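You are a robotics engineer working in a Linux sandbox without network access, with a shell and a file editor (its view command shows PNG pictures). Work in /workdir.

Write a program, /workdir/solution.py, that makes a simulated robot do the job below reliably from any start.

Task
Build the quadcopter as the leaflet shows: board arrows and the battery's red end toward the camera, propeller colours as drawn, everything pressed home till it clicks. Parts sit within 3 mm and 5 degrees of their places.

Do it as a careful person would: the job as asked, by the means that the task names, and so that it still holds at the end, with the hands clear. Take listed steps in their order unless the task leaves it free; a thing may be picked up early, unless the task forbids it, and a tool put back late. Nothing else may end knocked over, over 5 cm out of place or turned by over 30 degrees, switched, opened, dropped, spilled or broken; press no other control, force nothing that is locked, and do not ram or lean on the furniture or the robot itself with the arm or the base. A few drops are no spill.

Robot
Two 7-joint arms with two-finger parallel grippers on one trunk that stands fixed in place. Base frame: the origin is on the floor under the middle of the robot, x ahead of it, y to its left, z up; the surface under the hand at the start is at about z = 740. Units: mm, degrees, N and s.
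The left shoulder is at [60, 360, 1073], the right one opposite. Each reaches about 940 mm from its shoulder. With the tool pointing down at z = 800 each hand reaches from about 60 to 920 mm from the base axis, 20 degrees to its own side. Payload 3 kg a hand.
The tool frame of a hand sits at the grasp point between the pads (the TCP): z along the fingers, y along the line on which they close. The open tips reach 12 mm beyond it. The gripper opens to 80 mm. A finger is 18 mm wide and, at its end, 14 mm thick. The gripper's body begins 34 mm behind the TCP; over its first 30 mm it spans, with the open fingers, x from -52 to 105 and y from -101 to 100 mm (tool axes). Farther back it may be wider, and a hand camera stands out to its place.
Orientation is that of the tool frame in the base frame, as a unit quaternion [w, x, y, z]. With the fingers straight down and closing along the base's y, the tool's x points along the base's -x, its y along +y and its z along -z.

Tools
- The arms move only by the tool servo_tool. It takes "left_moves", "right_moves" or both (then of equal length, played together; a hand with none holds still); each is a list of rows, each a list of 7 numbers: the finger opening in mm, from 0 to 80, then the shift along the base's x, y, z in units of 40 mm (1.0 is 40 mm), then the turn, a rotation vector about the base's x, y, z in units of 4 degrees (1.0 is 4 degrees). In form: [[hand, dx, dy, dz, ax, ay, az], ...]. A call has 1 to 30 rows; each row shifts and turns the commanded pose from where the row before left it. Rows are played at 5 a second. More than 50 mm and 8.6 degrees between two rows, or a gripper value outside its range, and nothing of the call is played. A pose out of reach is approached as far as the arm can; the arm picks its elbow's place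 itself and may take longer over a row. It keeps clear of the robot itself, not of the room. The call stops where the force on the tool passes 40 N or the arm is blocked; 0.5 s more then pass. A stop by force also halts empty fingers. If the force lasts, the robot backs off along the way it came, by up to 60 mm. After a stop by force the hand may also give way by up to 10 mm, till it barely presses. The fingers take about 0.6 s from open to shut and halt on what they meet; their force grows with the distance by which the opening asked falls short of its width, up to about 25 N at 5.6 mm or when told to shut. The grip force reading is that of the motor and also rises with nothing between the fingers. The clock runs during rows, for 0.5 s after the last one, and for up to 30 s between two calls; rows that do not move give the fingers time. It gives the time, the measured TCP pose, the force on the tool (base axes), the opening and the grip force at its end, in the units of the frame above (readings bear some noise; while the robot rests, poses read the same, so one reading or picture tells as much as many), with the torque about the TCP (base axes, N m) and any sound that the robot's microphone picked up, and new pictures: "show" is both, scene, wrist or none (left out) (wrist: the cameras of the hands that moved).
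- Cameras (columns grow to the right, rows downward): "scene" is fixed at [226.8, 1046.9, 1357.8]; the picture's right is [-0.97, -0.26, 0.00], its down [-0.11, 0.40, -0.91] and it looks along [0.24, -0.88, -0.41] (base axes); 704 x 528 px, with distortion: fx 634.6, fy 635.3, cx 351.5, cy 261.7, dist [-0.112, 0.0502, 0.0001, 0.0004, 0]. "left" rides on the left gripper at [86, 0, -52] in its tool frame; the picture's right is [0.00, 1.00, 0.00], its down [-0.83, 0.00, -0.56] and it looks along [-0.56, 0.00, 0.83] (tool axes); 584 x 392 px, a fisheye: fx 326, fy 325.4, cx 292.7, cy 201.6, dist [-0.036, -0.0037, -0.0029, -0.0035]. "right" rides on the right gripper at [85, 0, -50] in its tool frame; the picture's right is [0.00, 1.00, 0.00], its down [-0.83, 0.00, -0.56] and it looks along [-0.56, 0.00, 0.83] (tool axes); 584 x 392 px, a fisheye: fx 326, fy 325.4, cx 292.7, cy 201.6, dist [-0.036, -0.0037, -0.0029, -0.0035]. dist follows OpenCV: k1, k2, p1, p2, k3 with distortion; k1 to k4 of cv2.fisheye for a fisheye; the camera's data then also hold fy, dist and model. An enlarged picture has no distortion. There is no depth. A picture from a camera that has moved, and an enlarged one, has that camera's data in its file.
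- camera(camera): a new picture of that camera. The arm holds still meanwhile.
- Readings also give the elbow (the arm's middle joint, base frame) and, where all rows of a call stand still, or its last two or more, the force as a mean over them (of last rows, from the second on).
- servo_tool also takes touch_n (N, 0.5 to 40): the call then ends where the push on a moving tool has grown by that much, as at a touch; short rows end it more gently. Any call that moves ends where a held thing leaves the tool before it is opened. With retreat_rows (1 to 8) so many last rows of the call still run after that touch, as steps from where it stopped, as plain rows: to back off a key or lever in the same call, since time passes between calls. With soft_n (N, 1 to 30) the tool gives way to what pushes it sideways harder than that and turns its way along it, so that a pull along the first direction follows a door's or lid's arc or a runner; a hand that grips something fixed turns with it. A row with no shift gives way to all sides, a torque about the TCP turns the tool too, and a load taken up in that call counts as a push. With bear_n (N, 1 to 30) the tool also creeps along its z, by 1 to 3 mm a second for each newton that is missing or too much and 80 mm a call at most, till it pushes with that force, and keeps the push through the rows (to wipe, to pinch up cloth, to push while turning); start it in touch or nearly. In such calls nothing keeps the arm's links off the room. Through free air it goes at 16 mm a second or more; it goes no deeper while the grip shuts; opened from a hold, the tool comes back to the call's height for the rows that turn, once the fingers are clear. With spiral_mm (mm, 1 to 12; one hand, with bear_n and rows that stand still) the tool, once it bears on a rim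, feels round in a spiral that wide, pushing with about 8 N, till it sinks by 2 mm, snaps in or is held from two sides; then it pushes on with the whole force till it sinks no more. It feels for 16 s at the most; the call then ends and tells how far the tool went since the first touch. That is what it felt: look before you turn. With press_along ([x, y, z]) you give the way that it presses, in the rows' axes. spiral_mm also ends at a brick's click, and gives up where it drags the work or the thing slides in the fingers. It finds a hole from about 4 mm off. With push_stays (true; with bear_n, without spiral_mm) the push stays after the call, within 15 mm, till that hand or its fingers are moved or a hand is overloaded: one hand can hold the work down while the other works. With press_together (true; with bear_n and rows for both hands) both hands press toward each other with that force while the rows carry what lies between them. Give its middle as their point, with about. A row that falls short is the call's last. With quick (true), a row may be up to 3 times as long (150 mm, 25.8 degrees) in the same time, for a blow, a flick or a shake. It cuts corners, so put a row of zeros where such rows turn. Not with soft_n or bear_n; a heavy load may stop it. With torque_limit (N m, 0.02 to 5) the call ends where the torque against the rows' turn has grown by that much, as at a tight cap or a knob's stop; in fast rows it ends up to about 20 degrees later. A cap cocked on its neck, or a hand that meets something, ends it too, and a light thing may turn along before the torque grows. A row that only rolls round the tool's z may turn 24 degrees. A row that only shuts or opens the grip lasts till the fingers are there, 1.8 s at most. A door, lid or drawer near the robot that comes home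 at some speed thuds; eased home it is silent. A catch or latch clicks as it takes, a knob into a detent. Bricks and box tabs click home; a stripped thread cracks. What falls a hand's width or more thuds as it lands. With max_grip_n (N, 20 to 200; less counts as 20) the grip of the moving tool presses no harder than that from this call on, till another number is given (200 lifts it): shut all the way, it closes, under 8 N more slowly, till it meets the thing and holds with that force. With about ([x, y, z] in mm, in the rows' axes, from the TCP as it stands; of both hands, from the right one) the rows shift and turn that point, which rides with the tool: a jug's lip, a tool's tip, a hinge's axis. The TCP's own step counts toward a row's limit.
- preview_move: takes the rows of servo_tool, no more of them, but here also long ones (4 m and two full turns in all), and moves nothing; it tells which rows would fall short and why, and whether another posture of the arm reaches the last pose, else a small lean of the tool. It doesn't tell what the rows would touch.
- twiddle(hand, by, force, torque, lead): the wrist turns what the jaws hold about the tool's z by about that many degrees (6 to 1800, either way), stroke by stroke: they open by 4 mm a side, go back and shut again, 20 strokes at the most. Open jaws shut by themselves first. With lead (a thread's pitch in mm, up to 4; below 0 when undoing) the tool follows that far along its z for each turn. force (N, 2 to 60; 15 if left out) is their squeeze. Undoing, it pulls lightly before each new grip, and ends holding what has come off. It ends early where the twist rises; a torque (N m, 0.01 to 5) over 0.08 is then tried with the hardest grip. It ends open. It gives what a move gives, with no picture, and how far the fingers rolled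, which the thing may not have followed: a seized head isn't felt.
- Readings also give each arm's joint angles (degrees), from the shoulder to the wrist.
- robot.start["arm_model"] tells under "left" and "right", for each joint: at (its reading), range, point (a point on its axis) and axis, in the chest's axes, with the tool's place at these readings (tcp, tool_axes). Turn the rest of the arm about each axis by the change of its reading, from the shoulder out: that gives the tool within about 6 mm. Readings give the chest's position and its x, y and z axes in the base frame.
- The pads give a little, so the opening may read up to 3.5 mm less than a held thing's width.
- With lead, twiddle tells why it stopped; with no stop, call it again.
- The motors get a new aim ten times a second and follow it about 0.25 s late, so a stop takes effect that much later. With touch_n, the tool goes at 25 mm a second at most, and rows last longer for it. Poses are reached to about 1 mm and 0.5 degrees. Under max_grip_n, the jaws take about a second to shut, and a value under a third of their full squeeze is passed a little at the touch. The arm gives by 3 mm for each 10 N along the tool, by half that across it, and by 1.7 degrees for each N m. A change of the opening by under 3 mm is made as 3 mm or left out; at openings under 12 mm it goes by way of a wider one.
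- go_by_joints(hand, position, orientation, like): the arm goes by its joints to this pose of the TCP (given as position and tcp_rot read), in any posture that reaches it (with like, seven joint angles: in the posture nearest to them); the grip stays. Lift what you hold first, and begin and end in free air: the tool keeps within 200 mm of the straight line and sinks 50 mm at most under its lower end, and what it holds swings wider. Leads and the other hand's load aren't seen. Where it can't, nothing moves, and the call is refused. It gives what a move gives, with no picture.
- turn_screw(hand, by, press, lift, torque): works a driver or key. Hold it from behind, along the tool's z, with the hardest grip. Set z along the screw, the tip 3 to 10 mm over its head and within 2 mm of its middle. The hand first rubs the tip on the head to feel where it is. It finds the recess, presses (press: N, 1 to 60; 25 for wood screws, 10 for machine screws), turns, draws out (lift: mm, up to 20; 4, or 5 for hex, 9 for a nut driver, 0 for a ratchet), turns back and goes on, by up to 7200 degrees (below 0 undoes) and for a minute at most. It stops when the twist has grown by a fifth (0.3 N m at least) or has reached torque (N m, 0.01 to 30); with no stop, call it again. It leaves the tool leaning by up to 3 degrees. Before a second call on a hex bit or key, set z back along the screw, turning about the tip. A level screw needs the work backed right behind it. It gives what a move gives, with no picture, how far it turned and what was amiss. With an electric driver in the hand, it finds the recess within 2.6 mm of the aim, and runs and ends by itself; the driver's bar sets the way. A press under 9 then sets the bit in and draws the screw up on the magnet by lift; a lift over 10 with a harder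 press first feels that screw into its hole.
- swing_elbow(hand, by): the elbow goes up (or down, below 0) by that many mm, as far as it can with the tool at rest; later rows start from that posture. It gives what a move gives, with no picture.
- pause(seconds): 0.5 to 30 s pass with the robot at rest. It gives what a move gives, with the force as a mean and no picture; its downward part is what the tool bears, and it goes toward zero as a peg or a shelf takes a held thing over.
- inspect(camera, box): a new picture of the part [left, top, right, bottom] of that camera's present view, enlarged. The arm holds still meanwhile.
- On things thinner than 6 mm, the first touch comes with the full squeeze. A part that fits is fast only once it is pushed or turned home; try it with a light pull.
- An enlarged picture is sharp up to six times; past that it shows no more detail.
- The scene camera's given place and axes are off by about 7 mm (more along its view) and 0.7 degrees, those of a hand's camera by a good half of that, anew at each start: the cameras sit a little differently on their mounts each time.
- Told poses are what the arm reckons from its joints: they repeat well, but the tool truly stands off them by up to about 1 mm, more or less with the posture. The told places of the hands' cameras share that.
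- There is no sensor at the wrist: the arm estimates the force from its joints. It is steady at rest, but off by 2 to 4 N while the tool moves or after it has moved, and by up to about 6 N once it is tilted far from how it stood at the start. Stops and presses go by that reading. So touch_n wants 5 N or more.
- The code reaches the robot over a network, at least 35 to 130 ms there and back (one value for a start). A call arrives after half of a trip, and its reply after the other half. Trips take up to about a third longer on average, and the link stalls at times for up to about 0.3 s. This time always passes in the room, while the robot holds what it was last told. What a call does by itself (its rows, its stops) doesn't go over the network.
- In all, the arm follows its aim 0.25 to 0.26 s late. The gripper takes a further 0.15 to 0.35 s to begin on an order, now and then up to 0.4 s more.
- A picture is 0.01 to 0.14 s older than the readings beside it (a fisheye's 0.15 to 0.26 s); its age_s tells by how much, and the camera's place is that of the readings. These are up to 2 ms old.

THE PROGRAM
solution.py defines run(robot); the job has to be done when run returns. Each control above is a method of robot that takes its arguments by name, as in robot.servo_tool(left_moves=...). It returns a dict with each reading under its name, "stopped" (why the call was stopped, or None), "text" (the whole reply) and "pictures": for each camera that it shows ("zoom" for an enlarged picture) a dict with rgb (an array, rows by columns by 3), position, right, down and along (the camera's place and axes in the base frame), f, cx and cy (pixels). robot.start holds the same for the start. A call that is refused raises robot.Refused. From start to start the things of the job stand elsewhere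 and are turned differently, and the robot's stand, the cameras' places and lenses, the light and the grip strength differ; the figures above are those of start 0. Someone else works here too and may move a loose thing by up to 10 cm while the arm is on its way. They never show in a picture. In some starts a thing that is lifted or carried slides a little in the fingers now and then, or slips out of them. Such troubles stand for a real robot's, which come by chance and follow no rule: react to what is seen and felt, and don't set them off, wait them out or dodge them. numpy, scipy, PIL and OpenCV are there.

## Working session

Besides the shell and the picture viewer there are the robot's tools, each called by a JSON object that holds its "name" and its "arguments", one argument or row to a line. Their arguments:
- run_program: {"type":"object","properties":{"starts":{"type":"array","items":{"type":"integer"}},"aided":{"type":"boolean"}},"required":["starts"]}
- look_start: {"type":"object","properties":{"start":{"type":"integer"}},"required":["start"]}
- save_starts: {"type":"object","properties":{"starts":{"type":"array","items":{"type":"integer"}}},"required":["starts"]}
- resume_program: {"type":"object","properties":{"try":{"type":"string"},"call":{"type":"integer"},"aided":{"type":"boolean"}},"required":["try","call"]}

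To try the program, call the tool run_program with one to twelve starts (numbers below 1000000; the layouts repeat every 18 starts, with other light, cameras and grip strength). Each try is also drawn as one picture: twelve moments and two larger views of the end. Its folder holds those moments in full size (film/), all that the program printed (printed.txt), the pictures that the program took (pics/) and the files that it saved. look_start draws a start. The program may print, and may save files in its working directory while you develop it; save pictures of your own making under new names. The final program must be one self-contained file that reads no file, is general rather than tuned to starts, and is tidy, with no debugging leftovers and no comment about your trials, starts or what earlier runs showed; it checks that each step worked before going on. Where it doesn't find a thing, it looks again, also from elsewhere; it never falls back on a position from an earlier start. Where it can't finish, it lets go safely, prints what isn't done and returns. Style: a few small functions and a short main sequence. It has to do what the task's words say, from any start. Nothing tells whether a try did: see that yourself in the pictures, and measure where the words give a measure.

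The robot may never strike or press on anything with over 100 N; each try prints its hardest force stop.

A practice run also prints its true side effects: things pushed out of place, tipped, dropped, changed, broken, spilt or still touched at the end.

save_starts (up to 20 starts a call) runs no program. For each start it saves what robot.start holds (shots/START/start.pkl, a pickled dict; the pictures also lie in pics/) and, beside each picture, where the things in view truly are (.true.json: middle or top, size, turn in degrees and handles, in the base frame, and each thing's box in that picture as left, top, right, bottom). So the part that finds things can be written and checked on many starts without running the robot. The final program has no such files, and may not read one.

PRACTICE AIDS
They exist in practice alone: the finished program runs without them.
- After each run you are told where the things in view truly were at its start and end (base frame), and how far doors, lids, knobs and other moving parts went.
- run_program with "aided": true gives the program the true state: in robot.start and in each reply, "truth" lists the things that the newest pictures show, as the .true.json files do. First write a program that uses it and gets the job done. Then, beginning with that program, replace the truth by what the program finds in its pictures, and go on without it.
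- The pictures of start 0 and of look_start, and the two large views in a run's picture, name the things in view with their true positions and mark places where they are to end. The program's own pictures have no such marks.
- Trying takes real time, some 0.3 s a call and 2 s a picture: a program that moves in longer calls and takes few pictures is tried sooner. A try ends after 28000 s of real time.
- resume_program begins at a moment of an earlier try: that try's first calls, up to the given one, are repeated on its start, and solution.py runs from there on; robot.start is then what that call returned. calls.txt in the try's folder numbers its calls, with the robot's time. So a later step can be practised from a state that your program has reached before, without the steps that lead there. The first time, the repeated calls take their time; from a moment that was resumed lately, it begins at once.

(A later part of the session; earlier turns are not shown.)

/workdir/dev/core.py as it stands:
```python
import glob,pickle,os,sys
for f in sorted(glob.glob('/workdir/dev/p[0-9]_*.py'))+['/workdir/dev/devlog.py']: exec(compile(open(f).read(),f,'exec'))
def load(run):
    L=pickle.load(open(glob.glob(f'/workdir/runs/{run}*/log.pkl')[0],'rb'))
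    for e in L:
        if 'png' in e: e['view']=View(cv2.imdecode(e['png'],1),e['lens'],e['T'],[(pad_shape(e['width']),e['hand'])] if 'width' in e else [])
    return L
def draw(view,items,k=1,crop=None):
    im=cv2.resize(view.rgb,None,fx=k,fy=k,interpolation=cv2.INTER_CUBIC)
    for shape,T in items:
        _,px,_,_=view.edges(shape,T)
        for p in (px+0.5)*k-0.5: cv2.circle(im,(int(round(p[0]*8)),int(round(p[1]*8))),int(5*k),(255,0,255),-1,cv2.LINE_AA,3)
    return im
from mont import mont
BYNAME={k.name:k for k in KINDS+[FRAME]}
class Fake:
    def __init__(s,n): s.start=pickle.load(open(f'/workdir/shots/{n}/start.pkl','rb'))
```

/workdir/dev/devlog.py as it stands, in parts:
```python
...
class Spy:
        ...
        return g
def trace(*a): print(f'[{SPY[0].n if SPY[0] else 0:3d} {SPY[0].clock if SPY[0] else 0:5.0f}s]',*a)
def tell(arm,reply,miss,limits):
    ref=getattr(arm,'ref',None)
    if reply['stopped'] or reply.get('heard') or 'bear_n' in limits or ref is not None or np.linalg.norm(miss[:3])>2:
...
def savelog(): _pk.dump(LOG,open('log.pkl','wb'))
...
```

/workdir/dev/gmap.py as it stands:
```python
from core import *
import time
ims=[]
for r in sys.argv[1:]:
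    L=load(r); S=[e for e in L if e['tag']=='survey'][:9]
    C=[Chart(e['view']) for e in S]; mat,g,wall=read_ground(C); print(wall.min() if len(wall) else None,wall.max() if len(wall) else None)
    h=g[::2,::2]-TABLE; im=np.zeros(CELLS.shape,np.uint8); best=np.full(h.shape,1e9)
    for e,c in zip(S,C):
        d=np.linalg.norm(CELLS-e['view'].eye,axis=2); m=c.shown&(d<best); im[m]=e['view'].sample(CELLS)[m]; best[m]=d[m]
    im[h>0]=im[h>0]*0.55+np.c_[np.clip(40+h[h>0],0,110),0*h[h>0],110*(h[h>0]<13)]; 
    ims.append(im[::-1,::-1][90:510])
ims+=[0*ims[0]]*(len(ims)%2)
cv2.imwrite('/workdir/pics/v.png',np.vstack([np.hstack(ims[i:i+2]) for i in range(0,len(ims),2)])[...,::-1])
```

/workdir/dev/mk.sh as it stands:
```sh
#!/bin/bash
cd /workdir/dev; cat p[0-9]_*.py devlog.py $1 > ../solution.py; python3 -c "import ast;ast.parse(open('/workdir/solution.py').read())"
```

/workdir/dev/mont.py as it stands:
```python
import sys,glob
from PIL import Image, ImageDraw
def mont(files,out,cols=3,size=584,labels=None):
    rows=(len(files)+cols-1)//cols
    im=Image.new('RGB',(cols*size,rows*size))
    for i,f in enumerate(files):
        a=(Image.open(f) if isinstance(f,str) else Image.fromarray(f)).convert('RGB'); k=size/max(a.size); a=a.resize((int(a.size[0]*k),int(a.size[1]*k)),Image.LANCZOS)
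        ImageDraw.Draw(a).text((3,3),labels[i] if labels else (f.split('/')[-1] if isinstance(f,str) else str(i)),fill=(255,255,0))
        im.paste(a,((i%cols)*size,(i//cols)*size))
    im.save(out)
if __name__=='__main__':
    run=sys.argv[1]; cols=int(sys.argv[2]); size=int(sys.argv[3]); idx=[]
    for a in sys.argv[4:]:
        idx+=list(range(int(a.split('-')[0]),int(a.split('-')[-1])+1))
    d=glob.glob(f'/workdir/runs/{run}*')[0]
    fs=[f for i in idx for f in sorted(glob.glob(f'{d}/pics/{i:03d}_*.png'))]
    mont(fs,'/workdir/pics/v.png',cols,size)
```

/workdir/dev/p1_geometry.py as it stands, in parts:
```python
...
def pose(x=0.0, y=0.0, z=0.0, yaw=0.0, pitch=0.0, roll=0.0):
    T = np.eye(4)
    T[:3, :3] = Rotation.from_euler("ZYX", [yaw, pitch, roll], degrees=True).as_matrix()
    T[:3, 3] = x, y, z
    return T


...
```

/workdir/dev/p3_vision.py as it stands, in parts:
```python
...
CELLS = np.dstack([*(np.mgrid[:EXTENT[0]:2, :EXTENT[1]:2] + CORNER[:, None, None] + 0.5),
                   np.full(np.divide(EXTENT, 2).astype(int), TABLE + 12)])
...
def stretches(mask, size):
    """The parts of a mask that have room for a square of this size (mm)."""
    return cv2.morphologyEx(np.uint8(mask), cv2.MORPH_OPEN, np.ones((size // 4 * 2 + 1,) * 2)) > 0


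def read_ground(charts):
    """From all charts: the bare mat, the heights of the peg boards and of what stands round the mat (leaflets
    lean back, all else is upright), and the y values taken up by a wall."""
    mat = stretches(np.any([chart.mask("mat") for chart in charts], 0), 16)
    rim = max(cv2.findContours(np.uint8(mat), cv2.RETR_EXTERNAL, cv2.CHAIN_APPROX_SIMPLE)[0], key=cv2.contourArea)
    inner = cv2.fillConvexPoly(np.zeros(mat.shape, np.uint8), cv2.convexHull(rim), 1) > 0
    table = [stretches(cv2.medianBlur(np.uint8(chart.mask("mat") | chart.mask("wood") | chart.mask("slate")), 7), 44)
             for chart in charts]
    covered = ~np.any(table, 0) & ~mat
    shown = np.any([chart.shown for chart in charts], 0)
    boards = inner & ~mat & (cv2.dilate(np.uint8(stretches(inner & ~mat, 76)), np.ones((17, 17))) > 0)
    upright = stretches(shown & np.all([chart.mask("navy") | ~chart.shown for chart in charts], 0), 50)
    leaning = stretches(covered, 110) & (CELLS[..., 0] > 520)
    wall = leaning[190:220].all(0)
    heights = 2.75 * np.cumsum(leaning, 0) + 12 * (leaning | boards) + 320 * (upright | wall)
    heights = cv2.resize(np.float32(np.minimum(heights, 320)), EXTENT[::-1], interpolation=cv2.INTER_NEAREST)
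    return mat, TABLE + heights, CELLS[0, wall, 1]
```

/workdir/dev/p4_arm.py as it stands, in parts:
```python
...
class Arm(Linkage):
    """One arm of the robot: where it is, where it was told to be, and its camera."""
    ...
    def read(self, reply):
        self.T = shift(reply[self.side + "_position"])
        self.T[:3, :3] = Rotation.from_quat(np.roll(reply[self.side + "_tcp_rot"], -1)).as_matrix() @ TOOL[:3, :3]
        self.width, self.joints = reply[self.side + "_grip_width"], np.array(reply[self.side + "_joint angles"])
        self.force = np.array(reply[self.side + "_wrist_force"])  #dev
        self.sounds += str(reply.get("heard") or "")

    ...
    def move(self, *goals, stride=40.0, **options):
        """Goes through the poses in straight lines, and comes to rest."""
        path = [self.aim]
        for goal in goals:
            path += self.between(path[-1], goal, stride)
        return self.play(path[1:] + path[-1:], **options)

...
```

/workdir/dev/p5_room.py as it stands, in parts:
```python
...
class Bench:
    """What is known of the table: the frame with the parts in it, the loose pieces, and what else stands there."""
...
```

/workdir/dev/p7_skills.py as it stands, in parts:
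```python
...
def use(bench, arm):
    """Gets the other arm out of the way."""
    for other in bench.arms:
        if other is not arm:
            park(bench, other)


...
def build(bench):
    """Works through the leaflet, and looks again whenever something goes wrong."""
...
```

{"name": "run_program", "arguments": {
  "starts": [16,14,1,8]
}}

```text
start 16: the program ran to its end; ended at 96 s after 68 calls; force stops 0; side effects: none; picture: runs/012_start16/film.png
truly, at the start (base frame, mm): quadcopter frame middle [682.0, 68.0, 760.0], turned -80.0 degrees; green motor board middle [757.0, -278.0, 745.0], turned 124.0 degrees; purple flight board middle [434.0, 178.0, 745.0], turned 102.0 degrees; black camera middle [498.0, 1.0, 751.0], turned -141.0 degrees; yellow flight battery middle [702.0, 372.0, 750.0], turned 63.0 degrees; red canopy middle [457.0, -183.0, 755.0], turned 122.0 degrees; white aerial middle [497.0, 137.0, 747.0], turned 3.0 degrees; quadcopter motor middle [455.0, 240.0, 754.0], turned 30.0 degrees; quadcopter motor middle [565.0, 263.0, 754.0], turned 157.0 degrees; quadcopter motor middle [539.0, 192.0, 754.0], turned -177.0 degrees; quadcopter motor middle [436.0, 25.0, 754.0], turned 157.0 degrees; orange propeller middle [611.0, -140.0, 768.0], turned -80.0 degrees; orange propeller middle [492.0, 377.0, 768.0], turned -99.0 degrees; blue propeller middle [665.0, -134.0, 768.0], turned -81.0 degrees; blue propeller middle [547.0, 373.0, 768.0], turned -96.0 degrees; long peg board middle [547.0, 373.0, 755.0], turned -94.0 degrees
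truly, at the end (base frame, mm): quadcopter frame middle [682.0, 68.0, 760.0], turned -80.0 degrees; green motor board middle [757.0, -278.0, 745.0], turned 124.0 degrees; purple flight board middle [434.0, 178.0, 745.0], turned 102.0 degrees; black camera middle [498.0, 1.0, 751.0], turned -141.0 degrees; yellow flight battery middle [702.0, 372.0, 750.0], turned 63.0 degrees; red canopy middle [457.0, -183.0, 755.0], turned 122.0 degrees; white aerial middle [497.0, 137.0, 747.0], turned 3.0 degrees; quadcopter motor middle [455.0, 240.0, 754.0], turned 30.0 degrees; quadcopter motor middle [565.0, 263.0, 754.0], turned 157.0 degrees; quadcopter motor middle [539.0, 192.0, 754.0], turned -177.0 degrees; quadcopter motor middle [436.0, 25.0, 754.0], turned 157.0 degrees; orange propeller middle [611.0, -140.0, 768.0], turned -80.0 degrees; orange propeller middle [492.0, 377.0, 768.0], turned -99.0 degrees; blue propeller middle [665.0, -134.0, 768.0], turned -81.0 degrees; blue propeller middle [547.0, 373.0, 768.0], turned -96.0 degrees; ring binder middle [890.0, -495.0, 899.0], turned -90.0 degrees
opy 0.23 [559.42 191.5  740.04  45.13  -0.01   0.  ]
[ 21    38s]    spot motor 0.78 [565.69 263.14 740.03  -0.     0.     0.12]
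[ 22    38s]    spot motor 0.37 [861.59  90.43 740.     0.25   0.     0.02]
[ 23    38s]    spot motor 0.35 [860.88 -77.99 740.     0.06   0.    -0.  ]
[ 24    38s]    spot motor 0.35 [682.89  82.83 739.99  -0.32  -0.01   0.01]
[ 25    38s]    spot green board 0.87 [ 758.42 -277.    739.96  123.65   -0.04   -0.03]
[ 26    38s]    spot orange propeller 0.82 [ 612.24 -138.89  764.21  100.46    0.06    0.01]
[ 27    38s]    spot orange propeller 0.79 [492.71 376.91 763.95  81.07   0.02   0.02]
[ 28    38s]    spot blue propeller 0.8 [547.73 372.91 764.02  83.75  -0.04  -0.01]
[ 29    38s]    spot blue propeller 0.84 [ 666.79 -132.8   764.17   99.4     0.02    0.01]
[ 30    38s]    spot aerial 0.3 [704.75 -21.3  744.49  51.28  85.11  -0.06]
[ 31    38s]    spot aerial 0.3 [676.86 153.36 744.2  -37.48  86.28   0.25]
[ 32    38s]    spot aerial 0.28 [670.    90.86 744.4  157.64  85.21  -0.24]
[ 33    38s]    spot camera 0.51 [579.84 240.65 752.01 142.54   0.    -0.  ]
[ 34    38s]    spot camera 0.51 [ 548.01  191.48  739.99 -143.      0.     -0.  ]
[ 35    38s]    spot camera 0.44 [756.2  147.87 740.01 -98.42   0.    -0.01]
[ 38    53s]    spot canopy 0.87 [ 458.53 -182.01  740.09  121.6    -0.13    0.03]
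[ 39    53s]    spot motor 0.53 [437.6   25.69 752.01   0.17  -0.01  -0.02]
[ 40    53s]    spot motor 0.78 [539.9  193.1  740.06  -0.11  -0.04   0.07]
[ 41    53s]    spot motor 0.36 [867.88  91.1  740.     0.32  -0.     0.01]
[ 42    53s]    spot motor 0.29 [854.5  -73.17 752.01  -0.02   0.     0.01]
[ 43    53s]    spot purple board 0.87 [434.76 178.65 740.28 101.7   -0.06   0.01]
[ 44    53s]    spot aerial 0.76 [509.4  105.2  744.26 106.31  85.33  -3.38]
[ 45    53s]    spot camera 0.72 [ 503.69    4.98  739.99 -143.74   -0.01    0.01]
[ 48    59s]    spot motor 0.79 [455.83 240.81 740.03   0.08   0.09  -0.08]
[ 49    59s]    spot motor 0.75 [438.    26.29 740.01  -0.25  -0.01  -0.1 ]
[ 54    70s]    calib 0.82 [ 2.62 -5.34  2.27  0.07 -0.03 -0.11]
[ 56    74s]    calib 0.82 [-3.06 -3.71  2.18  0.08  0.11 -0.1 ]
[ 58    78s]    calib 0.82 [ 3.75 -5.05  1.05  0.05 -0.13 -0.06]
[ 60    82s]    calib 0.79 [ 5.71  1.11  2.51  0.02 -0.03  0.16]
[ 60    82s] calibrated right 4 [-0.22  2.46  4.72 -0.12 -0.02  0.11  0.85 -0.42  0.07 -0.05] 0.18618590253244752
[ 68    96s] found 14 [np.float64(400.0), np.float64(411.5)] cpu 31.714950945

start 14: the program ran to its end; ended at 93 s after 58 calls; force stops 0; side effects: none; picture: runs/012_start14/film.png
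truly, at the start (base frame, mm): quadcopter frame middle [633.0, -55.0, 760.0], turned 171.0 degrees; green motor board middle [515.0, -237.0, 745.0], turned 29.0 degrees; purple flight board middle [563.0, -524.0, 745.0], turned 0.0 degrees; black camera middle [554.0, -301.0, 751.0], turned -165.0 degrees; yellow flight battery middle [807.0, -127.0, 750.0], turned 148.0 degrees; red canopy middle [569.0, -383.0, 755.0], turned 165.0 degrees; white aerial middle [865.0, 185.0, 754.0], turned 37.0 degrees; quadcopter motor middle [587.0, -229.0, 754.0], turned 135.0 degrees; quadcopter motor middle [600.0, 217.0, 754.0], turned -42.0 degrees; quadcopter motor middle [643.0, -244.0, 754.0], turned 2.0 degrees; quadcopter motor middle [801.0, 52.0, 754.0], turned 165.0 degrees; orange propeller middle [709.0, -317.0, 768.0], turned -94.0 degrees; orange propeller middle [724.0, 236.0, 768.0], turned -109.0 degrees; blue propeller middle [764.0, -324.0, 768.0], turned -95.0 degrees; blue propeller middle [777.0, 223.0, 768.0], turned -106.0 degrees; long peg board middle [777.0, 223.0, 755.0], turned -104.0 degrees
truly, at the end (base frame, mm): quadcopter frame middle [633.0, -55.0, 760.0], turned 171.0 degrees; green motor board middle [515.0, -237.0, 745.0], turned 29.0 degrees; purple flight board middle [563.0, -524.0, 745.0], turned 0.0 degrees; black camera middle [554.0, -301.0, 751.0], turned -165.0 degrees; yellow flight battery middle [807.0, -127.0, 750.0], turned 148.0 degrees; red canopy middle [569.0, -383.0, 755.0], turned 165.0 degrees; white aerial middle [865.0, 185.0, 754.0], turned 37.0 degrees; quadcopter motor middle [587.0, -229.0, 754.0], turned 135.0 degrees; quadcopter motor middle [600.0, 217.0, 754.0], turned -42.0 degrees; quadcopter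 motor middle [643.0, -244.0, 754.0], turned 2.0 degrees; quadcopter motor middle [801.0, 52.0, 754.0], turned 165.0 degrees; orange propeller middle [709.0, -317.0, 768.0], turned -94.0 degrees; orange propeller middle [724.0, 236.0, 768.0], turned -109.0 degrees; blue propeller middle [764.0, -324.0, 768.0], turned -95.0 degrees; blue propeller middle [777.0, 223.0, 768.0], turned -106.0 degrees; short peg board middle [737.0, -320.0, 755.0], turned -98.0 degrees
-286.56  740.02  -82.58   -0.08   -0.  ]
[  6    11s]    spot frame 0.67 [632.94 -55.57 742.73 171.15   0.32   0.34]
[  8    21s]    calib 0.81 [ 1.66  1.48  2.11  0.01 -0.47 -0.3 ]
[ 10    25s]    calib 0.81 [ 1.88 -2.21  3.06 -0.08 -0.29 -0.24]
[ 12    29s]    calib 0.82 [ 4.56  0.42  3.78 -0.06 -0.53 -0.17]
[ 14    34s]    calib 0.82 [ 7.19  0.96  2.99 -0.06 -0.48 -0.38]
[ 14    34s] calibrated left 4 [ 1.34 -5.78  3.15 -0.05 -0.03  0.31  4.85 -1.35  0.04 -0.32] 0.11605615944373593
[ 17    39s]    spot battery 0.99 [ 805.85 -125.95  740.16  148.67    0.04   -0.15]
[ 18    39s]    spot canopy 0.85 [ 568.64 -382.78  740.23  164.66   -0.13    0.18]
[ 19    39s]    spot motor 0.77 [800.71  52.77 739.88  -0.37  -0.11  -0.04]
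[ 20    39s]    spot motor 0.81 [598.54 217.45 740.    -0.09  -0.03   0.05]
[ 21    39s]    spot motor 0.32 [ 784.73 -113.55  739.97    0.32   -0.01   -0.  ]
[ 22    39s]    spot motor 0.76 [ 587.17 -228.36  739.87    0.22   -0.06   -0.04]
[ 23    39s]    spot motor 0.78 [ 642.93 -243.31  739.85    0.34   -0.05   -0.06]
[ 24    39s]    spot green board 0.9 [ 514.31 -237.07  739.97   28.83   -0.01   -0.02]
[ 25    39s]    spot orange propeller 0.8 [ 709.02 -315.75  764.08   86.39    0.07   -0.06]
[ 26    39s]    spot orange propeller 0.81 [722.91 236.68 764.11  70.79  -0.05   0.02]
[ 27    39s]    spot blue propeller 0.83 [ 763.4  -323.06  764.06   85.28    0.08    0.  ]
[ 28    39s]    spot blue propeller 0.86 [776.2  223.09 764.08  73.87  -0.04  -0.05]
[ 29    39s]    spot aerial 0.19 [479.77 217.12 744.29  89.29  85.8   -0.88]
[ 30    39s]    spot aerial 0.77 [895.98 184.39 742.97 179.1   71.     1.6 ]
[ 31    39s]    spot camera 0.39 [848.   189.79 740.   127.13  -0.    -0.  ]
[ 32    39s]    spot camera 0.48 [597.72 210.37 740.    52.01   0.    -0.  ]
[ 33    39s]    spot camera 0.32 [687.47 -29.91 740.   -51.95   0.    -0.  ]
[ 36    50s]    spot camera 0.84 [ 558.72 -297.69  739.96 -163.94    0.02    0.  ]
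[ 43    65s]    calib 0.84 [ 2.37 -5.42 -2.89 -0.07  0.02 -0.17]
[ 45    69s]    calib 0.82 [-4.7  -4.25 -2.29 -0.03  0.12  0.06]
[ 47    74s]    calib 0.84 [ 2.43 -5.91 -1.9  -0.01 -0.06 -0.14]
[ 49    78s]    calib 0.83 [ 5.07  0.96 -2.52 -0.05 -0.29 -0.18]
[ 49    78s] calibrated right 4 [-4.99  0.79 -2.87  0.16 -0.11 -0.03 -0.38 -0.56  0.01 -0.08] 0.1313367387313099
[ 52    83s]    spot purple board 0.9 [ 562.83 -524.1   740.09    0.04   -0.     -0.09]
[ 58    92s] found 14 [np.int64(560), np.float64(555.5)] cpu 25.245234025

start 1: the program ran to its end; ended at 93 s after 63 calls; force stops 0; side effects: none; picture: runs/012_start1/film.png
truly, at the start (base frame, mm): quadcopter frame middle [684.0, -27.0, 760.0], turned -84.0 degrees; green motor board middle [503.0, -122.0, 745.0], turned 130.0 degrees; purple flight board middle [822.0, -188.0, 745.0], turned -145.0 degrees; black camera middle [567.0, -215.0, 751.0], turned -2.0 degrees; yellow flight battery middle [645.0, 138.0, 750.0], turned 107.0 degrees; red canopy middle [688.0, -399.0, 755.0], turned 84.0 degrees; white aerial middle [869.0, 12.0, 747.0], turned 129.0 degrees; quadcopter motor middle [565.0, -333.0, 754.0], turned 94.0 degrees; quadcopter motor middle [750.0, 115.0, 754.0], turned 21.0 degrees; quadcopter motor middle [510.0, -25.0, 754.0], turned -99.0 degrees; quadcopter motor middle [861.0, 117.0, 754.0], turned 112.0 degrees; orange propeller middle [683.0, -229.0, 768.0], turned -86.0 degrees; orange propeller middle [626.0, 332.0, 768.0], turned -81.0 degrees; blue propeller middle [738.0, -229.0, 768.0], turned -87.0 degrees; blue propeller middle [679.0, 346.0, 768.0], turned -78.0 degrees; long peg board middle [679.0, 346.0, 755.0], turned -76.0 degrees
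truly, at the end (base frame, mm): quadcopter frame middle [684.0, -27.0, 760.0], turned -84.0 degrees; green motor board middle [503.0, -122.0, 745.0], turned 130.0 degrees; purple flight board middle [822.0, -188.0, 745.0], turned -145.0 degrees; black camera middle [567.0, -215.0, 751.0], turned -2.0 degrees; yellow flight battery middle [645.0, 138.0, 750.0], turned 107.0 degrees; red canopy middle [688.0, -399.0, 755.0], turned 84.0 degrees; white aerial middle [869.0, 12.0, 747.0], turned 129.0 degrees; quadcopter motor middle [565.0, -333.0, 754.0], turned 94.0 degrees; quadcopter motor middle [750.0, 115.0, 754.0], turned 21.0 degrees; quadcopter motor middle [510.0, -25.0, 754.0], turned -99.0 degrees; quadcopter motor middle [861.0, 117.0, 754.0], turned 112.0 degrees; orange propeller middle [683.0, -229.0, 768.0], turned -86.0 degrees; orange propeller middle [626.0, 332.0, 768.0], turned -81.0 degrees; blue propeller middle [738.0, -229.0, 768.0], turned -87.0 degrees; blue propeller middle [679.0, 346.0, 768.0], turned -78.0 degrees; short peg board middle [710.0, -229.0, 755.0], turned -90.0 degrees
3940659345
[ 16    35s]    spot battery 0.98 [645.07 137.81 740.18 107.3   -0.     0.09]
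[ 17    35s]    spot canopy 0.84 [ 687.73 -399.22  740.03   83.41    0.      0.06]
[ 18    35s]    spot motor 0.79 [750.14 114.28 739.92  -0.61  -0.09  -0.01]
[ 19    35s]    spot motor 0.78 [861.37 116.71 739.9    0.05  -0.05  -0.05]
[ 20    35s]    spot motor 0.35 [ 942.8  -123.48  751.99   -0.03   -0.     -0.02]
[ 21    35s]    spot motor 0.79 [ 564.35 -334.03  739.98   -0.14   -0.05   -0.01]
[ 22    35s]    spot motor 0.35 [956.99  39.89 739.98   0.02  -0.    -0.02]
[ 23    35s]    spot motor 0.36 [683.73 -26.87 740.    -0.    -0.     0.01]
[ 24    35s]    spot green board 0.88 [ 502.51 -121.84  740.06  130.36    0.      0.03]
[ 25    35s]    spot purple board 0.95 [ 821.66 -188.71  740.08 -144.86   -0.      0.13]
[ 26    35s]    spot orange propeller 0.8 [ 682.07 -228.76  764.15   93.92    0.09   -0.05]
[ 27    35s]    spot orange propeller 0.8 [625.91 331.36 764.04  99.49  -0.01   0.02]
[ 28    35s]    spot blue propeller 0.32 [626.91 445.7  739.99  14.98  -0.01  -0.  ]
[ 29    35s]    spot blue propeller 0.85 [679.17 345.1  764.05 102.55  -0.06  -0.02]
[ 30    35s]    spot blue propeller 0.83 [ 737.1  -228.95  764.15   92.77    0.09   -0.01]
[ 31    35s]    spot aerial 0.49 [ 891.3    38.6   744.6  -127.88   86.23   -0.63]
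[ 32    35s]    spot aerial 0.25 [665.94 429.06 744.42 -74.47  84.74   0.06]
[ 33    35s]    spot aerial 0.34 [ 784.04 -127.88  744.36  -59.46   85.25   -0.22]
[ 34    35s]    spot camera 0.41 [843.19  22.98 752.01 -89.88   0.01   0.  ]
[ 35    35s]    spot camera 0.5 [750.67 107.11 739.99 134.93  -0.01  -0.01]
[ 36    35s]    spot camera 0.5 [ 664.42  102.69  740.   -159.88    0.      0.  ]
[ 39    50s]    spot motor 0.78 [509.16 -25.36 740.07  -0.16   0.01  -0.09]
[ 40    50s]    spot aerial 0.78 [ 888.09   40.13  744.57 -122.4    85.35    2.27]
[ 41    50s]    spot camera 0.39 [847.    20.04 740.     0.17  -0.    -0.  ]
[ 42    50s]    spot camera 0.73 [ 560.31 -215.45  739.95   -2.58    0.     -0.02]
[ 49    66s]    calib 0.78 [-2.27  1.52 -0.05 -0.03  0.22  0.21]
[ 51    70s]    calib 0.82 [-0.47  1.03  0.13 -0.01 -0.06  0.14]
[ 53    75s]    calib 0.81 [-2.47  1.7   0.7  -0.04  0.19  0.27]
[ 55    79s]    calib 0.82 [-3.34 -0.17  0.55 -0.06  0.39 -0.03]
[ 55    79s] calibrated right 4 [ 0.59 -0.28 -0.56  0.28 -0.1   0.1  -1.7   0.13  0.14 -0.18] 0.1529886262751166
[ 63    93s] found 14 [np.int64(560), np.float64(459.5)] cpu 25.657405082

start 8: the program ran to its end; ended at 94 s after 61 calls; force stops 0; side effects: none; picture: runs/012_start8/film.png
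truly, at the start (base frame, mm): quadcopter frame middle [654.0, 85.0, 760.0], turned 29.0 degrees; green motor board middle [558.0, -126.0, 745.0], turned -147.0 degrees; purple flight board middle [847.0, -27.0, 745.0], turned 47.0 degrees; black camera middle [486.0, -2.0, 751.0], turned 153.0 degrees; yellow flight battery middle [865.0, 375.0, 750.0], turned 165.0 degrees; red canopy middle [688.0, -256.0, 755.0], turned -126.0 degrees; white aerial middle [816.0, 143.0, 747.0], turned -75.0 degrees; quadcopter motor middle [511.0, -346.0, 754.0], turned 101.0 degrees; quadcopter motor middle [611.0, 262.0, 754.0], turned -1.0 degrees; quadcopter motor middle [569.0, -192.0, 754.0], turned 171.0 degrees; quadcopter motor middle [483.0, 87.0, 754.0], turned 147.0 degrees; orange propeller middle [672.0, -131.0, 768.0], turned -81.0 degrees; orange propeller middle [620.0, 365.0, 768.0], turned -92.0 degrees; blue propeller middle [727.0, -127.0, 768.0], turned -82.0 degrees; blue propeller middle [675.0, 367.0, 768.0], turned -89.0 degrees; short peg board middle [700.0, -129.0, 755.0], turned -85.0 degrees
truly, at the end (base frame, mm): quadcopter frame middle [654.0, 85.0, 760.0], turned 29.0 degrees; green motor board middle [558.0, -126.0, 745.0], turned -147.0 degrees; purple flight board middle [847.0, -27.0, 745.0], turned 47.0 degrees; black camera middle [486.0, -2.0, 751.0], turned 153.0 degrees; yellow flight battery middle [865.0, 375.0, 750.0], turned 165.0 degrees; red canopy middle [688.0, -256.0, 755.0], turned -126.0 degrees; white aerial middle [816.0, 143.0, 747.0], turned -75.0 degrees; quadcopter motor middle [511.0, -346.0, 754.0], turned 101.0 degrees; quadcopter motor middle [611.0, 262.0, 754.0], turned -1.0 degrees; quadcopter motor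 middle [569.0, -192.0, 754.0], turned 171.0 degrees; quadcopter motor middle [483.0, 87.0, 754.0], turned 147.0 degrees; orange propeller middle [672.0, -131.0, 768.0], turned -81.0 degrees; orange propeller middle [620.0, 365.0, 768.0], turned -92.0 degrees; blue propeller middle [727.0, -127.0, 768.0], turned -82.0 degrees; blue propeller middle [675.0, 367.0, 768.0], turned -89.0 degrees; short peg board middle [700.0, -129.0, 755.0], turned -85.0 degrees
ib 0.8 [-0.11  0.38 -0.96 -0.   -0.13  0.02]
[ 11    30s]    calib 0.8 [ 1.47  1.93 -0.88 -0.04 -0.26 -0.18]
[ 13    34s]    calib 0.83 [ 0.88 -1.24 -0.09 -0.02 -0.3   0.16]
[ 15    38s]    calib 0.82 [-1.8  -0.1  -0.6  -0.02 -0.46  0.15]
[ 15    38s] calibrated left 4 [-1.06 -0.7  -3.59 -0.17  0.24 -0.12 -0.44  1.27  0.13  0.21] 0.14960962316258986
[ 18    43s]    spot battery 0.82 [864.77 373.91 739.86 165.25  -0.01   0.04]
[ 19    43s]    spot canopy 0.89 [ 686.76 -256.29  740.56   54.22    0.11   -0.08]
[ 20    43s]    spot motor 0.82 [ 567.79 -192.9   740.02    0.28    0.01   -0.12]
[ 21    43s]    spot motor 0.8 [610.82 261.65 739.97  -0.22  -0.03   0.06]
[ 22    43s]    spot motor 0.79 [ 509.09 -346.62  739.87   -0.3    -0.02    0.  ]
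[ 23    43s]    spot motor 0.29 [934.28 -55.65 751.99   0.02  -0.01   0.  ]
[ 24    43s]    spot motor 0.33 [942.66 106.42 751.99  -0.11   0.    -0.  ]
[ 25    43s]    spot motor 0.28 [654.16  83.27 740.    -0.06   0.01   0.01]
[ 26    43s]    spot green board 0.88 [ 556.22 -126.03  740.06 -147.07   -0.01    0.02]
[ 27    43s]    spot purple board 0.89 [845.62 -28.05 740.11  47.21   0.01  -0.12]
[ 28    43s]    spot orange propeller 0.84 [ 670.79 -131.41  764.2    98.46    0.07   -0.03]
[ 29    43s]    spot orange propeller 0.83 [619.5  364.19 764.05  87.58  -0.08   0.03]
[ 30    43s]    spot blue propeller 0.29 [625.78 461.47 763.97   0.36  -0.01   0.  ]
[ 31    43s]    spot blue propeller 0.86 [ 725.62 -127.25  764.16   97.33    0.03   -0.03]
[ 32    43s]    spot blue propeller 0.86 [674.45 366.53 763.99  90.55  -0.03  -0.03]
[ 33    43s]    spot aerial 0.81 [849.71 140.88 744.72 176.01  85.21  -2.22]
[ 34    43s]    spot camera 0.39 [698.8  175.07 739.99 119.21  -0.    -0.  ]
[ 35    43s]    spot camera 0.48 [610.26 253.91 740.    58.62  -0.     0.  ]
[ 36    43s]    spot camera 0.36 [792.45 145.15 740.    -0.87  -0.    -0.01]
[ 39    52s]    spot motor 0.83 [482.58  86.58 740.04   0.16  -0.01   0.08]
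[ 40    52s]    spot camera 0.76 [490.1   -4.8  739.94 152.89   0.     0.02]
[ 47    68s]    calib 0.86 [-0.6  -1.45  0.52  0.46 -0.14  0.1 ]
[ 49    72s]    calib 0.84 [-0.1   2.71  0.27  0.52 -0.19 -0.07]
[ 51    76s]    calib 0.83 [ 0.26 -1.65 -1.15  0.47 -0.19 -0.11]
[ 53    80s]    calib 0.86 [ 4.27 -2.63 -0.78  0.43 -0.19 -0.06]
[ 53    80s] calibrated right 4 [ 2.58  3.27  1.56  0.1  -0.27  0.45  2.49  0.55  0.13 -0.05] 0.25927282657561795
[ 61    94s] found 14 [np.int64(560), np.float64(409.5)] cpu 28.75091384
```

```bash
cd /workdir/dev && python3 - <<'E'
s=open('devlog.py').read()
s=s.replace("""def trace(*a): print(f'[{SPY[0].n if SPY[0] else 0:3d} {SPY[0].clock if SPY[0] else 0:5.0f}s]',*a)""","""def trace(*a):
    if SPY[0] is None: return print(*a)
    with open('trace.txt','a') as f: print(f'[{SPY[0].n:3d} {SPY[0].clock:5.0f}s]',*a,file=f)""")
open('devlog.py','w').write(s)
E
python3 gmap.py 012_start16 012_start14 012_start1/ 012_start8 2>&1 | tail -5; ls /workdir/runs/012_start1
```

```text
    L=load(r); S=[e for e in L if e['tag']=='survey'][:9]
  File "/workdir/dev/core.py", line 4, in load
    L=pickle.load(open(glob.glob(f'/workdir/runs/{run}*/log.pkl')[0],'rb'))
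                       ~~~~~~~~~~~~~~~~~~~~~~~~~~~~~~~~~~~~~~~~~~^^^
IndexError: list index out of range
calls.txt
film
film.png
log.pkl
pics
printed.txt
solution.py
state_63.pkl
```

```bash
cd /workdir/dev && sed -i "s#glob.glob(f'/workdir/runs/{run}\*/log.pkl')\[0\]#sorted(glob.glob(f'/workdir/runs/{run}/log.pkl') or glob.glob(f'/workdir/runs/{run}*/log.pkl'))[0]#" core.py && python3 gmap.py 012_start16 012_start14 012_start1 012_start8 2>&1 | tail -5
```

```text
-899.5 442.5
-899.5 -685.5
-899.5 -589.5
-899.5 -539.5
```

View /workdir/pics/v.png

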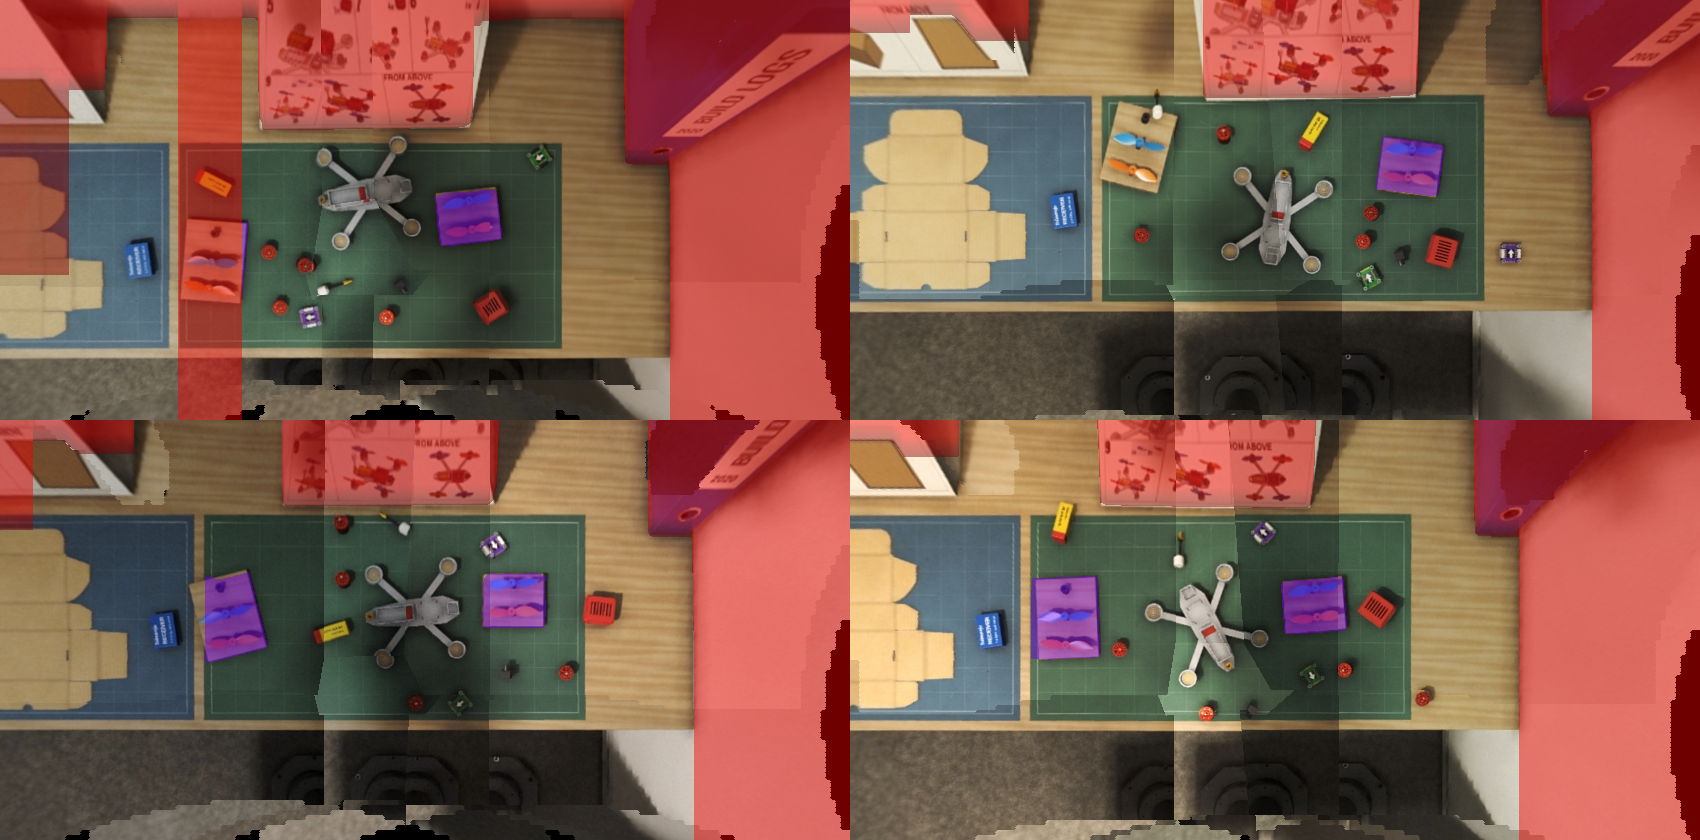

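```bash
cd /workdir/dev && python3 - <<'E'
s=open('p3_vision.py').read()
s=s.replace("cv2.convexHull(rim), 1) > 0","np.int32(cv2.boxPoints(cv2.minAreaRect(rim))), 1) > 0")
s=s.replace('''    covered = ~np.any(table, 0) & ~mat
''','').replace('''    leaning = stretches(covered, 110) & (CELLS[..., 0] > 520)
    wall = leaning[190:220].all(0)
''','''    labels = cv2.connectedComponents(np.uint8(stretches(~np.any(table, 0) & ~mat & ~boards & (CELLS[..., 0] > 520), 110)))[1]
    leaning = np.isin(labels, labels[-1]) & (labels > 0)
    wall = leaning[190:330].all(0)
''')
open('p3_vision.py','w').write(s)
E
python3 gmap.py 012_start16 012_start14 012_start1 012_start8 011_start2 011_start16
cat > e10.py <<'E'


def run(robot):
    robot=Spy(robot); b=Bench([Arm(robot,'left'),Arm(robot,'right')])
    try:
        for a in b.arms: a.move(pose(*a.T[:2,3],1120),pose(330,a.sign*350,1130))
        build(b); use(b,None)
        print('left',[k.name for st in b.steps for k,_ in st],'cpu',round(_time.process_time()))
    finally: savelog()
E
./mk.sh e10.py
```

```text
-899.5 -541.5
-899.5 -685.5
-899.5 -589.5
-899.5 -539.5
-899.5 -601.5
-899.5 -543.5
```

{"name": "run_program", "arguments": {
  "starts": [2]
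}}

```text
start 2: the program ran to its end; ended at 386 s after 273 calls; force stops 0; side effects: none; picture: runs/013_start2/film.png
truly, at the start (base frame, mm): quadcopter frame middle [657.0, 54.0, 760.0], turned -91.0 degrees; green motor board middle [549.0, -87.0, 745.0], turned -84.0 degrees; purple flight board middle [615.0, -196.0, 745.0], turned 134.0 degrees; black camera middle [512.0, -261.0, 751.0], turned -114.0 degrees; yellow flight battery middle [547.0, 227.0, 750.0], turned -38.0 degrees; red canopy middle [710.0, -343.0, 755.0], turned 11.0 degrees; white aerial middle [801.0, 83.0, 747.0], turned 176.0 degrees; quadcopter motor middle [504.0, 67.0, 754.0], turned -150.0 degrees; quadcopter motor middle [510.0, 157.0, 754.0], turned 94.0 degrees; quadcopter motor middle [456.0, -35.0, 754.0], turned -58.0 degrees; quadcopter motor middle [549.0, 304.0, 754.0], turned 67.0 degrees; orange propeller middle [719.0, -148.0, 768.0], turned -96.0 degrees; orange propeller middle [674.0, 305.0, 768.0], turned -100.0 degrees; blue propeller middle [773.0, -157.0, 768.0], turned -97.0 degrees; blue propeller middle [728.0, 300.0, 768.0], turned -97.0 degrees; short peg board middle [746.0, -153.0, 755.0], turned -100.0 degrees
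truly, at the end (base frame, mm): quadcopter frame middle [657.0, 53.0, 760.0], turned -91.0 degrees; green motor board middle [656.0, 19.0, 761.0], turned -91.0 degrees; purple flight board middle [656.0, 19.0, 771.0], turned -91.0 degrees; black camera middle [655.0, -33.0, 767.0], turned -91.0 degrees; yellow flight battery middle [613.0, 236.0, 750.0], turned -36.0 degrees; red canopy middle [710.0, -343.0, 755.0], turned 11.0 degrees; white aerial middle [801.0, 83.0, 747.0], turned 176.0 degrees; quadcopter motor middle [504.0, 67.0, 754.0], turned -150.0 degrees; quadcopter motor middle [510.0, 157.0, 754.0], turned 94.0 degrees; quadcopter motor middle [456.0, -35.0, 754.0], turned -58.0 degrees; quadcopter motor middle [549.0, 304.0, 754.0], turned 67.0 degrees; orange propeller middle [719.0, -148.0, 768.0], turned -96.0 degrees; orange propeller middle [674.0, 305.0, 768.0], turned -100.0 degrees; blue propeller middle [773.0, -157.0, 768.0], turned -97.0 degrees; blue propeller middle [728.0, 300.0, 768.0], turned -97.0 degrees
Trouble: the battery is not in the fingers
Trouble: the battery is not in the fingers
Trouble: the battery is not in the fingers
Trouble: the battery is not in the fingers
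Trouble: the battery is not in the fingers
left ['battery', 'canopy', 'motor', 'motor', 'motor', 'motor', 'aerial', 'orange propeller', 'blue propeller', 'orange propeller', 'blue propeller'] cpu 56
```

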